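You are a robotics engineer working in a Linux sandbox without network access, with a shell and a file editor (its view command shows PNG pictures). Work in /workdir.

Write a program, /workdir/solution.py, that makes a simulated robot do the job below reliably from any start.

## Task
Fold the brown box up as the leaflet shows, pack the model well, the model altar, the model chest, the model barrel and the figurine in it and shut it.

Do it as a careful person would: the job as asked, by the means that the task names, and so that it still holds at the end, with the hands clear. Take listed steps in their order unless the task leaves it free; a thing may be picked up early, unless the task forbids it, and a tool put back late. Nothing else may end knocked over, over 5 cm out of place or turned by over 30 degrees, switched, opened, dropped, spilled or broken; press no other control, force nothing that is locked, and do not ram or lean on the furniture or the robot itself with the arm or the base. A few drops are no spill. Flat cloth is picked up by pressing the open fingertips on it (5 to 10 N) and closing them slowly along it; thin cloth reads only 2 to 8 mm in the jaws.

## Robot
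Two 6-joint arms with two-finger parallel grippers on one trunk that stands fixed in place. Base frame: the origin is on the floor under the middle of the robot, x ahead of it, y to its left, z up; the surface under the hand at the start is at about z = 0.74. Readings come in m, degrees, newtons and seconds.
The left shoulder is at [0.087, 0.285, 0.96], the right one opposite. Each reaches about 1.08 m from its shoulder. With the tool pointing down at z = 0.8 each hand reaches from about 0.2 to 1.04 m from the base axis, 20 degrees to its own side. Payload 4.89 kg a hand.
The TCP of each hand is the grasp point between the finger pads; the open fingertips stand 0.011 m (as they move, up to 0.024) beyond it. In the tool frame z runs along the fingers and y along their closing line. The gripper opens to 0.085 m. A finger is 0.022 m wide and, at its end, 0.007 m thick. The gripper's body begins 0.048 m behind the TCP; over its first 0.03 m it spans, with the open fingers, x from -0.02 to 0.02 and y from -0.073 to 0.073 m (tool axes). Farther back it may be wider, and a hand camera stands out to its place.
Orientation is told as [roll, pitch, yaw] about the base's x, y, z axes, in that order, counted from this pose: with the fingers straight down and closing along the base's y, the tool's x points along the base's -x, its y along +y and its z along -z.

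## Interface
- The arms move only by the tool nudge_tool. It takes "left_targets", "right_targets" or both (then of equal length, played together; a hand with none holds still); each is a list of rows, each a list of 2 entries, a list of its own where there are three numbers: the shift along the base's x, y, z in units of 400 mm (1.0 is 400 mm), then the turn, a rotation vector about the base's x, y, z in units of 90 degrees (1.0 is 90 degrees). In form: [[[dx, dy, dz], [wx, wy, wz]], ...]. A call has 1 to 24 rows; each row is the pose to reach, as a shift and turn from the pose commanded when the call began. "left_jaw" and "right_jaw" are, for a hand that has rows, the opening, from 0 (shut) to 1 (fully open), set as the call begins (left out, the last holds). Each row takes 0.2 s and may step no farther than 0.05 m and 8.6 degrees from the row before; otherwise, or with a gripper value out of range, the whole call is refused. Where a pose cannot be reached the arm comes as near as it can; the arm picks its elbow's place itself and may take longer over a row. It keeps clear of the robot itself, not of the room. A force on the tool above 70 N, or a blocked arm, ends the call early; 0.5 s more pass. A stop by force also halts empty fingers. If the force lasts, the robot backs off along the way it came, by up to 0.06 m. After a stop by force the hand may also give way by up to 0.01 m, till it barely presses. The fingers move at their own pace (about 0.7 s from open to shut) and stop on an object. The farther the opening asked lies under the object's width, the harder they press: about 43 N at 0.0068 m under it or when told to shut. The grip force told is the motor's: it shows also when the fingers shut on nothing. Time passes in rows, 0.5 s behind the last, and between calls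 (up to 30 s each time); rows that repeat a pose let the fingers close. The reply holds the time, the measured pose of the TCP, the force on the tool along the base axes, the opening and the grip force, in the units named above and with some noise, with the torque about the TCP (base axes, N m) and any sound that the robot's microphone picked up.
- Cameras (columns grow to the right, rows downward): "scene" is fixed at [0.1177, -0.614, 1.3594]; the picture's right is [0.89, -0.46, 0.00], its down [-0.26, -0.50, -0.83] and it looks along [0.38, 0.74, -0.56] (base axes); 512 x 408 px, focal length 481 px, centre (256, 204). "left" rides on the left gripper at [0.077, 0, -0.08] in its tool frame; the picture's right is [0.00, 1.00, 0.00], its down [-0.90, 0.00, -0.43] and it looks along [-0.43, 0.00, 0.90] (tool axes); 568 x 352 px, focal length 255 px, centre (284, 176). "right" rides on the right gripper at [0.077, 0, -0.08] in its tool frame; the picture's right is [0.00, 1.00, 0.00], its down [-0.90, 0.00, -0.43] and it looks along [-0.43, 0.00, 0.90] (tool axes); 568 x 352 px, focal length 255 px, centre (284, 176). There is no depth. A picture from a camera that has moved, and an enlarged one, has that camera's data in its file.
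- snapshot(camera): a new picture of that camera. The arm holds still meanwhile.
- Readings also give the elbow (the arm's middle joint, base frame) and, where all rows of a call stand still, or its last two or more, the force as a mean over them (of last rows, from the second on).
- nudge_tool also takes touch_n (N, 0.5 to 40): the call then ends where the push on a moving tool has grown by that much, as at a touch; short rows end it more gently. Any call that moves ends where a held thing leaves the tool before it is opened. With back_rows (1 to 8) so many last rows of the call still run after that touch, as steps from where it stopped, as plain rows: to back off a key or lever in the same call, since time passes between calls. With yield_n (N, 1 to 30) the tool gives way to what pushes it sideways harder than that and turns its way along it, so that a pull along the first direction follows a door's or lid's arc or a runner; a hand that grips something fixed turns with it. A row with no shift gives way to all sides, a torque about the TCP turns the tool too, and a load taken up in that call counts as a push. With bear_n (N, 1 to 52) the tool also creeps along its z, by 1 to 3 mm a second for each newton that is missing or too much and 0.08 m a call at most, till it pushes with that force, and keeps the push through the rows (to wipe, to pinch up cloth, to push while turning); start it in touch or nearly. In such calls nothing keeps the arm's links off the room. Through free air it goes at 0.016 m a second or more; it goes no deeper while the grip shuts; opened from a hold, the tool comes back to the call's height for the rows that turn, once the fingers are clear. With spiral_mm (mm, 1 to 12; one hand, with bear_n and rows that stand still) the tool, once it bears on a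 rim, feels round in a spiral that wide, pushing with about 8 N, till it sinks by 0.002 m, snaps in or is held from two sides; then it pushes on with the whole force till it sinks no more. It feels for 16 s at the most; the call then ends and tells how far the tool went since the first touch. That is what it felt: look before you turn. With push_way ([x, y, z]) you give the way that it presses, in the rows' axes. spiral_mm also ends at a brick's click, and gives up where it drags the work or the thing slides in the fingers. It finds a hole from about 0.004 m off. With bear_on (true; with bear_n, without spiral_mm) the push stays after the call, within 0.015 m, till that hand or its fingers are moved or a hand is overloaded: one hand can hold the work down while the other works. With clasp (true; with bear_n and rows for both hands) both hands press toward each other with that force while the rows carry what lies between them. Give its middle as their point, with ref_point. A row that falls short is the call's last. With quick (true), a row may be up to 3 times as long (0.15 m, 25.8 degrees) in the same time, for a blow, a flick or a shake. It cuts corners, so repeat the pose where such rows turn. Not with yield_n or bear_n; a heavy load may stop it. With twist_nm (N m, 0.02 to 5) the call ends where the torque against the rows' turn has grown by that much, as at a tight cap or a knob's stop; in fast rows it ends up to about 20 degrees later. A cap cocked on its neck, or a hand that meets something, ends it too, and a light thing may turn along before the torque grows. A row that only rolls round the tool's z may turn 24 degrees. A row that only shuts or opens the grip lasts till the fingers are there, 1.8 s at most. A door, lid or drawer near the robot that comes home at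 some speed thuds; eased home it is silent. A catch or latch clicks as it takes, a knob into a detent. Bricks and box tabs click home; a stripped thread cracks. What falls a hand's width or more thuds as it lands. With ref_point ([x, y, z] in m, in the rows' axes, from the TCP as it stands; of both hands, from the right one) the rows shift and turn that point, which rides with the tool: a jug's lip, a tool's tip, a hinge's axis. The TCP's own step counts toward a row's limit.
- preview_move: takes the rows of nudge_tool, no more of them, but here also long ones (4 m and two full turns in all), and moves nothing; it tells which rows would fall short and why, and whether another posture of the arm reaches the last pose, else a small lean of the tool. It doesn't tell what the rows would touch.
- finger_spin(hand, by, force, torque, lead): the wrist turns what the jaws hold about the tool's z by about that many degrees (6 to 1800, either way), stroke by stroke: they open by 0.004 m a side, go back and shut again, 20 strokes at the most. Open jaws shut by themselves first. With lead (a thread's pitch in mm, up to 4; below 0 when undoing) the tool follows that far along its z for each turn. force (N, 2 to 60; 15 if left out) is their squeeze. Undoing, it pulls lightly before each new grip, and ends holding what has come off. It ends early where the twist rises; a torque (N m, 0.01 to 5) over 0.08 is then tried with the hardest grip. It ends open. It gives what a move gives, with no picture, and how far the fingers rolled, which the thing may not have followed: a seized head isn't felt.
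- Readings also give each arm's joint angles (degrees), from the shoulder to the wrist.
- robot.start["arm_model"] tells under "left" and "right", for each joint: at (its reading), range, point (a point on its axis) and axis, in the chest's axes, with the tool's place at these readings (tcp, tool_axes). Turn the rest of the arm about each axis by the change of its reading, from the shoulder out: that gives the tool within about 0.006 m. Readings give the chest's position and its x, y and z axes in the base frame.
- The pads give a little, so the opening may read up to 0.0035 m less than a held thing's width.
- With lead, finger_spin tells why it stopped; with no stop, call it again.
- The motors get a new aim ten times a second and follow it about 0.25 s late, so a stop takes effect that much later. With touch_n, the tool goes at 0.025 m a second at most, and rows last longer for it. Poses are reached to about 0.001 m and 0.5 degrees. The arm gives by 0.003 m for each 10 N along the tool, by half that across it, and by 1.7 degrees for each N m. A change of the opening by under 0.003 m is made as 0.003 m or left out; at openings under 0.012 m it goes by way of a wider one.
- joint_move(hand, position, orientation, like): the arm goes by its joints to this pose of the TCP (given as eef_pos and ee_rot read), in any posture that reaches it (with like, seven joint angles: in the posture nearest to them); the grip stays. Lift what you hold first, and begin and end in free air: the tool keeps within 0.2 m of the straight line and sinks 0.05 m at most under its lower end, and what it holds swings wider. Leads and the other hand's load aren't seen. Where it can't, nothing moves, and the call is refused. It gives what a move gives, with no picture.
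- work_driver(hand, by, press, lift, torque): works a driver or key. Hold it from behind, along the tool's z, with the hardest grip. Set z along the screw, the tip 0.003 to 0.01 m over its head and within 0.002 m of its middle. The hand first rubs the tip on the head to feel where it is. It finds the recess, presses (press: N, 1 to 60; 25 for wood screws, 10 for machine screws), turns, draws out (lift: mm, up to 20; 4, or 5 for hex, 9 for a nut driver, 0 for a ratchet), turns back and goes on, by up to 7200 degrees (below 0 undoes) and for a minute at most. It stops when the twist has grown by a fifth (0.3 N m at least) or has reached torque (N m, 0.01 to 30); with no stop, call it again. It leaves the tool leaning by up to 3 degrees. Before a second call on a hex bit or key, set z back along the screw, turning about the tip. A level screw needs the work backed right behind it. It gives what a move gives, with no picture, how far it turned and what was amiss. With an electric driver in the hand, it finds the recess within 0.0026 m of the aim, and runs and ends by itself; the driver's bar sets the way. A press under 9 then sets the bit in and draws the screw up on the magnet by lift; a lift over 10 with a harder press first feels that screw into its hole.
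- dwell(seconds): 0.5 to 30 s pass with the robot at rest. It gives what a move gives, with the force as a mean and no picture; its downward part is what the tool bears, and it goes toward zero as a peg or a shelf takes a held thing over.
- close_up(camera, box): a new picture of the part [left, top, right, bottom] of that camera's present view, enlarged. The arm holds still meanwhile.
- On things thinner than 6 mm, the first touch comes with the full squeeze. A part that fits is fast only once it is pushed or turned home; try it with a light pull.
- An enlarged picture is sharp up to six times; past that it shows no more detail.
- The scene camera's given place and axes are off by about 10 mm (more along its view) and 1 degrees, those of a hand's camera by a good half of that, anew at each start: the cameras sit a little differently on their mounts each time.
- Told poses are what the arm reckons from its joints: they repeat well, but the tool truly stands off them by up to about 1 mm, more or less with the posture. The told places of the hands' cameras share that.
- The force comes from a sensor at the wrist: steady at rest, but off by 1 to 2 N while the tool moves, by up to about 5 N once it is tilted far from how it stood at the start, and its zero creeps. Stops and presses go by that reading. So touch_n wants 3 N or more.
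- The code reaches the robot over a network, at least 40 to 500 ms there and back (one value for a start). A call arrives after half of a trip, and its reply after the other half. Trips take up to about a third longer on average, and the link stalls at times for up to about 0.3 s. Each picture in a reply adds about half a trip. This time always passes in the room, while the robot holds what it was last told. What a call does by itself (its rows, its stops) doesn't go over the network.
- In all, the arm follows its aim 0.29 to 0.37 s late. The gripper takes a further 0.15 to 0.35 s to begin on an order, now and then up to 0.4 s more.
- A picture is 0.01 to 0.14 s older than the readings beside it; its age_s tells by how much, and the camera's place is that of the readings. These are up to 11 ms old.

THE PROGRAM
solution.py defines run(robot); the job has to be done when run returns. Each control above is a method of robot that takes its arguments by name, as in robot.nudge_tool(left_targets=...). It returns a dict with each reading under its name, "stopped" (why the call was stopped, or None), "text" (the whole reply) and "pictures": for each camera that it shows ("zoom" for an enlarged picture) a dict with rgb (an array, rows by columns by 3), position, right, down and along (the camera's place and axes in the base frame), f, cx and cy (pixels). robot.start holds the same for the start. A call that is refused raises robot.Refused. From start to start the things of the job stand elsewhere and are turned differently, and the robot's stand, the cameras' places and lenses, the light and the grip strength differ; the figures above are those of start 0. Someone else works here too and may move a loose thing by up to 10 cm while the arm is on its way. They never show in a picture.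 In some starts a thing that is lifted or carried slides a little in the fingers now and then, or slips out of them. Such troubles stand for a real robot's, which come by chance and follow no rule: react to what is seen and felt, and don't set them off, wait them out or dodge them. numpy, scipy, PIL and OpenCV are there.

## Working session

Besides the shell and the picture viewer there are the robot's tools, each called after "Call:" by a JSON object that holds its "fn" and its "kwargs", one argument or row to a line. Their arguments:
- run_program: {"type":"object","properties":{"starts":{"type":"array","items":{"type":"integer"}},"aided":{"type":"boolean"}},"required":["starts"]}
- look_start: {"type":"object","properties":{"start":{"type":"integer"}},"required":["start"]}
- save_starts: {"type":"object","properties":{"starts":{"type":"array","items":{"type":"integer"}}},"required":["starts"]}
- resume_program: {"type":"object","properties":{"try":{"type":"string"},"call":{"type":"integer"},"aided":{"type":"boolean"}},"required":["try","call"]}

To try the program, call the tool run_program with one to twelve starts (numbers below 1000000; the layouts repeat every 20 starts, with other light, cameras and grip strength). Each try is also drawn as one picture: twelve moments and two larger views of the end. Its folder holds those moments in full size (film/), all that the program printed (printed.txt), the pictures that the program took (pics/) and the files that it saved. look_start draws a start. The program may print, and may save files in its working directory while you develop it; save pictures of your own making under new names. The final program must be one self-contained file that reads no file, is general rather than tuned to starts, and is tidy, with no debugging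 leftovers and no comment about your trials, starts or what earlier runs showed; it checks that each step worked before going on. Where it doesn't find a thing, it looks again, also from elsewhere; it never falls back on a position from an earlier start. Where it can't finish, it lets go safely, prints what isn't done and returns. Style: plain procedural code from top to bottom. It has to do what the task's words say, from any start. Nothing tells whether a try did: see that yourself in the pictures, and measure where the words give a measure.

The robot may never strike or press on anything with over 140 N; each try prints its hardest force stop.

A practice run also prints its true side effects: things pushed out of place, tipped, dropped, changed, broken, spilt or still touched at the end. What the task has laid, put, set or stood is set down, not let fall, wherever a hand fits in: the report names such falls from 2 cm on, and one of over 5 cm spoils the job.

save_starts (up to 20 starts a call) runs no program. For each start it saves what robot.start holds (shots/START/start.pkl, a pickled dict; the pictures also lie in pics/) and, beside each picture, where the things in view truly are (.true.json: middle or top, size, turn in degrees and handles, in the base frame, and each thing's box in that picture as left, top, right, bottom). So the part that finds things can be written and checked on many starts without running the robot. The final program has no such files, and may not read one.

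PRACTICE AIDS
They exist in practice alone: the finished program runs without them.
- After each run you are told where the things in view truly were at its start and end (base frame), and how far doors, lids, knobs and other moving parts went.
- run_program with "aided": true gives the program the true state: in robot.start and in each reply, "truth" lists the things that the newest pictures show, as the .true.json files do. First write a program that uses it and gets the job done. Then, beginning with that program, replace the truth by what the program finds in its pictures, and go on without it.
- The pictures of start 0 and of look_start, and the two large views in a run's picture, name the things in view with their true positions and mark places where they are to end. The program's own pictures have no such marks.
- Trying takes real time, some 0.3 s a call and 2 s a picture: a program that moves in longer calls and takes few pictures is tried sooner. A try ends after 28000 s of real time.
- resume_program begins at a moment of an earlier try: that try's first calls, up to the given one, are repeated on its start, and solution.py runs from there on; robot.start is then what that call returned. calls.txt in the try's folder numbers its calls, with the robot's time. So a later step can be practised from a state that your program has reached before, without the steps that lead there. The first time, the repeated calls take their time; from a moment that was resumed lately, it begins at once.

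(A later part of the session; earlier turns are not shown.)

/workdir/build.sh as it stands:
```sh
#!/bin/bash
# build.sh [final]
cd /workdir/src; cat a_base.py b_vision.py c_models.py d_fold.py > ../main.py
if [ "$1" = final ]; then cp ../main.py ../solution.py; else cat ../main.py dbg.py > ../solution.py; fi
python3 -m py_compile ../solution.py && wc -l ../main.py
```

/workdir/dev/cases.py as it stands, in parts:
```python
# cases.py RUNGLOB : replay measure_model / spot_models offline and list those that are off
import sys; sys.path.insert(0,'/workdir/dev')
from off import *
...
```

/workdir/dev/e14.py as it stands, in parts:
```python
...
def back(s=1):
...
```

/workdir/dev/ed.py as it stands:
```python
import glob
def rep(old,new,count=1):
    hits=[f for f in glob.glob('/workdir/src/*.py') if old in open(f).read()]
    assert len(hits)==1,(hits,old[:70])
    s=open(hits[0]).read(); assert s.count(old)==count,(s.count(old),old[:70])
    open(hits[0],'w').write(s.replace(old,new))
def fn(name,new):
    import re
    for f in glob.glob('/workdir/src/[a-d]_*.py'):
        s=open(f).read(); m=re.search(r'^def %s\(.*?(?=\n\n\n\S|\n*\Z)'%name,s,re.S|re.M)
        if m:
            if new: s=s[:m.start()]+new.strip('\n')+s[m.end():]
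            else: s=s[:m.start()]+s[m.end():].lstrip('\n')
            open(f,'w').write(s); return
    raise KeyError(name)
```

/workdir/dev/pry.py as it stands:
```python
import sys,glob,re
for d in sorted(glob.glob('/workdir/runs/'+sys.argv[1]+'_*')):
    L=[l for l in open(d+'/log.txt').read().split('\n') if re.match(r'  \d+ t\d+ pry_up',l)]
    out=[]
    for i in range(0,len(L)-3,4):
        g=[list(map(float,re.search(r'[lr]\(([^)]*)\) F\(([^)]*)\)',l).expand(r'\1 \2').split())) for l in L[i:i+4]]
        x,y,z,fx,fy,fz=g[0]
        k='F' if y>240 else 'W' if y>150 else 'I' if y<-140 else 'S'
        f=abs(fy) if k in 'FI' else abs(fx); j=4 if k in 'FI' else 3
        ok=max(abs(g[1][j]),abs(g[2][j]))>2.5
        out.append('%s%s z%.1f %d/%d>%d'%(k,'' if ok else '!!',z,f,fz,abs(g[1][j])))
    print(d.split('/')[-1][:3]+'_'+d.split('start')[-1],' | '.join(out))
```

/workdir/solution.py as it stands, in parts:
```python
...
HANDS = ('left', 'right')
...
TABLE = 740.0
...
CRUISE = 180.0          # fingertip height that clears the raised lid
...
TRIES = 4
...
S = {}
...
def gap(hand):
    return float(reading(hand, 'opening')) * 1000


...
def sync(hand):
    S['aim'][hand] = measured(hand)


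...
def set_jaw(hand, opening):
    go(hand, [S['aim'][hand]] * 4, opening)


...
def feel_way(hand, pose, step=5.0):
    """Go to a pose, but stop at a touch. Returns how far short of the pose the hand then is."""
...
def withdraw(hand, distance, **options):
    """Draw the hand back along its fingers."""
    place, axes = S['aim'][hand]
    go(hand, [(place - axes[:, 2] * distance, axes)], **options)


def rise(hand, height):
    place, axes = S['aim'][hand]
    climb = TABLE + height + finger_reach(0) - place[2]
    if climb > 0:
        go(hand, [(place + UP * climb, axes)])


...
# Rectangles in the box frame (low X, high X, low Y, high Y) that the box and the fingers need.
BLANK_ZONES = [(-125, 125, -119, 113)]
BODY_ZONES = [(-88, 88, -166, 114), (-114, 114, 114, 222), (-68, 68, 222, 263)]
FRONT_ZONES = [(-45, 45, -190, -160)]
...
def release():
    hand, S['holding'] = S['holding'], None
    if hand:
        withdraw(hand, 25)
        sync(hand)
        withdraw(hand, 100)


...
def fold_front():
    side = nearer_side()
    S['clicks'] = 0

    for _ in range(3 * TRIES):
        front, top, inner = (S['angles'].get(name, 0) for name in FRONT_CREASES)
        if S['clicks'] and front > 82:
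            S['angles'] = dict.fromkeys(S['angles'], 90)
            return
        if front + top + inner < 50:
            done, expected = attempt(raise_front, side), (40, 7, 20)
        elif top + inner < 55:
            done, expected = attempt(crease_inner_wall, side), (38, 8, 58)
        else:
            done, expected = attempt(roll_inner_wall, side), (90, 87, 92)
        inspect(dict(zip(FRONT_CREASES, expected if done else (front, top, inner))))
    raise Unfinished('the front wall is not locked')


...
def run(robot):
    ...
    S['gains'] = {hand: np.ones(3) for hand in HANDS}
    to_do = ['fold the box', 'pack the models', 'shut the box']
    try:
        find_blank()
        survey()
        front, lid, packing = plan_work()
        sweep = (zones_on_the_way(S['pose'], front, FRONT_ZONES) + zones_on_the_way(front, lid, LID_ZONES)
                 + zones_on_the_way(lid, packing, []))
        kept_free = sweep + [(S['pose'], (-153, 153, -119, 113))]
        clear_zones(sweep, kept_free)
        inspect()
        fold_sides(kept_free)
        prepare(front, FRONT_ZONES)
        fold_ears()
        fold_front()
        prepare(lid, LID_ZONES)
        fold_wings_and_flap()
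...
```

View /workdir/runs/052_start109/film.png

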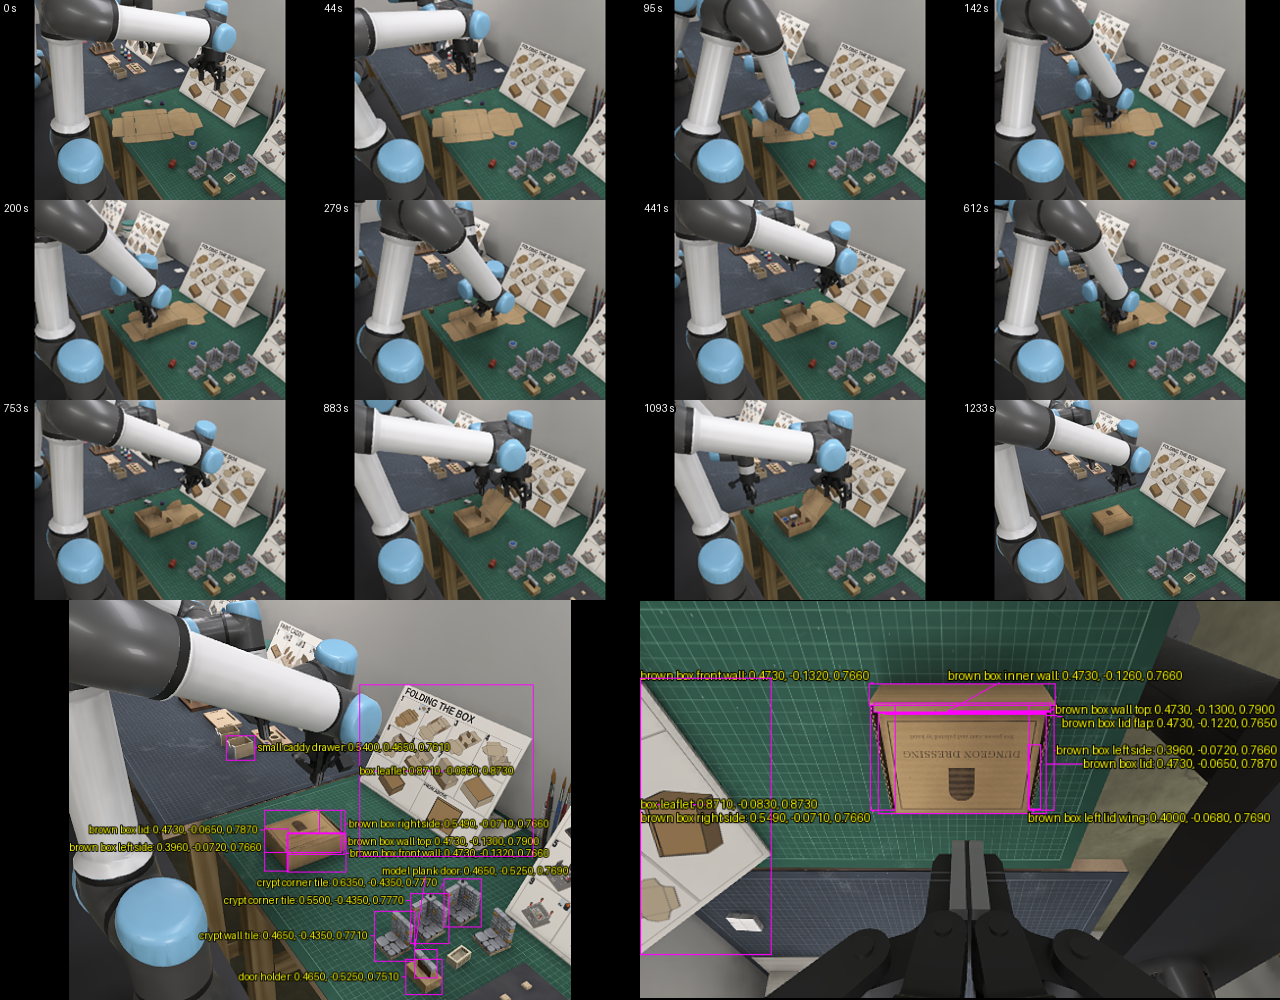

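```bash
cd /workdir && grep -rhoE "passed its limit at [0-9]+ N" runs/*/log.txt runs/*/printed.txt 2>/dev/null | sort | uniq -c; for r in 049_start30 051_start33; do grep -B3 -A8 "passed its limit" runs/$r/log.txt | grep -v LOCATE | cut -c1-130 | head -9; echo; done; python3 dev/pry.py 051 | cut -c1-250
```

```text
     11 passed its limit at 70 N
      1 passed its limit at 73 N
      1 passed its limit at 81 N
  61 t123 approach<pry_up r(141.0 -0.2 54.3) F(0 -0 0) o0.0
  62 t126 feel_way<approach r(140.5 0.3 4.3) F(0 -0 0) o0.0
  63 t130 pry_up<bend_panel r(137.5 0.0 -0.2) F(0 -1 0) o0.0 >>stopped in row 13 (right hand): the force on the tool passed its li
MISHAP 63 stopped in row 13 (right hand): the force on the tool passed its limit at 70 N (the readings are from after the stop); t
  64 t131 recover<recover r(136.9 0.1 59.4) F(0 0 -1) o0.0
  65 t133 rise<recover r(136.7 1.1 180.1) F(-0 0 -1) o0.0
  66 t134 release<recover l(-35.6 1.6 27.9) F(1 2 -2) o0.0
  67 t136 release<recover l(-69.3 1.9 122.1) F(1 2 -2) o0.0
  68 t138 box_pictures<inspect l(-104.9 -3.4 210.8) F(-0 1 -2) o0.0 r(119.4 103.1 210.9) F(0 -0 -0) o0.0

  173 t366 pry_up<raise_front l(-9.9 -173.1 28.2) F(-1 -0 0) o0.0
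  174 t368 approach<pry_up l(-9.6 -173.1 54.3) F(0 -0 0) o0.0
  175 t370 feel_way<approach l(-10.3 -174.0 3.8) F(-1 0 0) o0.0
  176 t374 pry_up<raise_front l(-10.2 -168.1 -0.1) F(-1 0 1) o0.0 >>stopped in row 13 (left hand): the force on the tool passed it
MISHAP 176 stopped in row 13 (left hand): the force on the tool passed its limit at 70 N (the readings are from after the stop); t
  177 t375 recover<recover l(-10.0 -168.3 59.4) F(0 0 -0) o0.0
  178 t377 rise<recover l(-10.0 -168.7 179.5) F(-0 -0 -0) o0.0
  179 t378 release<recover r(24.8 24.8 28.3) F(0 -1 -2) o0.0
  180 t379 release<recover r(42.2 59.0 121.0) F(0 -1 -2) o0.0

051_20 S z-0.0 14/9>15 | S z-0.2 15/6>13 | I z-0.1 7/5>8 | W z-0.2 14/10>16 | W z-0.2 13/10>15 | F z-0.3 9/9>7
051_22 S z0.3 15/12>13 | S z-0.0 14/6>13 | I z-0.2 8/4>8 | W z-0.0 15/10>15 | W z0.2 9/9>13 | F z-0.3 7/6>6
051_23 S z0.8 12/8>13 | S z-0.1 14/9>15 | I z0.8 10/6>9 | W z-0.0 15/7>15 | W z0.5 13/9>15 | F z0.5 9/11>8
051_33 S z-0.4 18/10>16 | S z-0.1 10/7>13 | I!! z0.3 5/8>1 | I z-0.1 0/1>9 | I!! z27.9 0/0>1 | W z23.8 0/0>18 | W!! z23.3 0/0>1
051_38 S z-0.2 14/7>15 | S z-0.0 8/8>12 | I z-0.1 11/6>10 | W!! z-0.2 6/7>0 | W z-0.1 11/7>13 | W z-0.0 14/7>14 | F z-0.0 2/4>5
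051_50 S z-0.2 12/7>13 | S z-0.0 18/12>15 | I z-0.2 8/5>8 | W z-0.1 12/8>15 | W z-0.0 9/6>11 | F z-0.5 5/4>7
```

```bash
cd /workdir && python3 - <<'E'
import sys
sys.path.insert(0,'/workdir/dev')
from ed import *
rep("BLANK_ZONES = [(-125, 125, -119, 113)]\n", "SIDES_ZONE = (-153, 153, -119, 113)\n")
rep("kept_free = sweep + [(S['pose'], (-153, 153, -119, 113))]", "kept_free = sweep + [(S['pose'], SIDES_ZONE)]")
rep("    S['clicks'] = 0\n\n    for _ in range(3 * TRIES):", "    S['clicks'] = 0\n    for _ in range(3 * TRIES):")
fn('recover', '''def let_go(hand, loaded):
    """Open the fingers, with any load set down first, and draw the hand back."""
    place, axes = S['aim'][hand]
    if loaded and gap(hand) > 5:
        feel_way(hand, (np.array([*place[:2], TABLE + 28]), axes))
    if 1 < gap(hand) < 45:
        set_jaw(hand, gap(hand) + 10)
    if place[2] < TABLE + CRUISE:
        withdraw(hand, 60, step=15)
        sync(hand)
        rise(hand, CRUISE)


def recover(mishap):
    """Draw both hands back, the one that holds the box down last."""
    print('Drawing back:', mishap)
    carrier, S['carrying'] = S['carrying'], None
    for hand in sorted(HANDS, key=lambda hand: hand == S['holding']):
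        try:
            if hand == S['holding']:
                release()
            else:
                let_go(hand, hand == carrier)
        except (Mishap, S['robot'].Refused) as trouble:
            print('While drawing back:', trouble)
''')
E
./build.sh final; diff <(cat /tmp/src_052/{a_base,b_vision,c_models,d_fold}.py) solution.py; awk 'length>120' solution.py; tail -c 200 solution.py | od -c | tail -3; rm -rf /tmp/src_053; cp -r src /tmp/src_053
```

```text
1427 ../main.py
904c904
< BLANK_ZONES = [(-125, 125, -119, 113)]
---
> SIDES_ZONE = (-153, 153, -119, 113)
1062a1063,1075
> def let_go(hand, loaded):
>     """Open the fingers, with any load set down first, and draw the hand back."""
>     place, axes = S['aim'][hand]
>     if loaded and gap(hand) > 5:
>         feel_way(hand, (np.array([*place[:2], TABLE + 28]), axes))
>     if 1 < gap(hand) < 45:
>         set_jaw(hand, gap(hand) + 10)
>     if place[2] < TABLE + CRUISE:
>         withdraw(hand, 60, step=15)
>         sync(hand)
>         rise(hand, CRUISE)
> 
> 
1064,1065c1077,1078
<     """Let go of whatever is held and draw both hands back."""
<     print('Trying again:', mishap)
---
>     """Draw both hands back, the one that holds the box down last."""
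>     print('Drawing back:', mishap)
1067,1069c1080
<     for hand in HANDS:
<         if hand == S['holding']:
<             continue
---
>     for hand in sorted(HANDS, key=lambda hand: hand == S['holding']):
1071,1080c1082,1086
<             place, axes = S['aim'][hand]
<             if hand == carrier and gap(hand) > 5:
<                 feel_way(hand, (np.array([*place[:2], TABLE + 28]), axes))
<             if 1 < gap(hand) < 45:
<                 set_jaw(hand, gap(hand) + 10)
<             if place[2] < TABLE + CRUISE:
<                 withdraw(hand, 60, step=15)
<                 sync(hand)
<                 rise(hand, CRUISE)
<         except Mishap as trouble:
---
>             if hand == S['holding']:
>                 release()
>             else:
>                 let_go(hand, hand == carrier)
>         except (Mishap, S['robot'].Refused) as trouble:
1082d1087
<     release()
1256d1260
< 
1405c1409
<         kept_free = sweep + [(S['pose'], (-153, 153, -119, 113))]
---
>         kept_free = sweep + [(S['pose'], SIDES_ZONE)]
0000260   :       {   "   ,       "   .   j   o   i   n   (   t   o   _
0000300   d   o   )   }   .   '   )  \n
0000310
```

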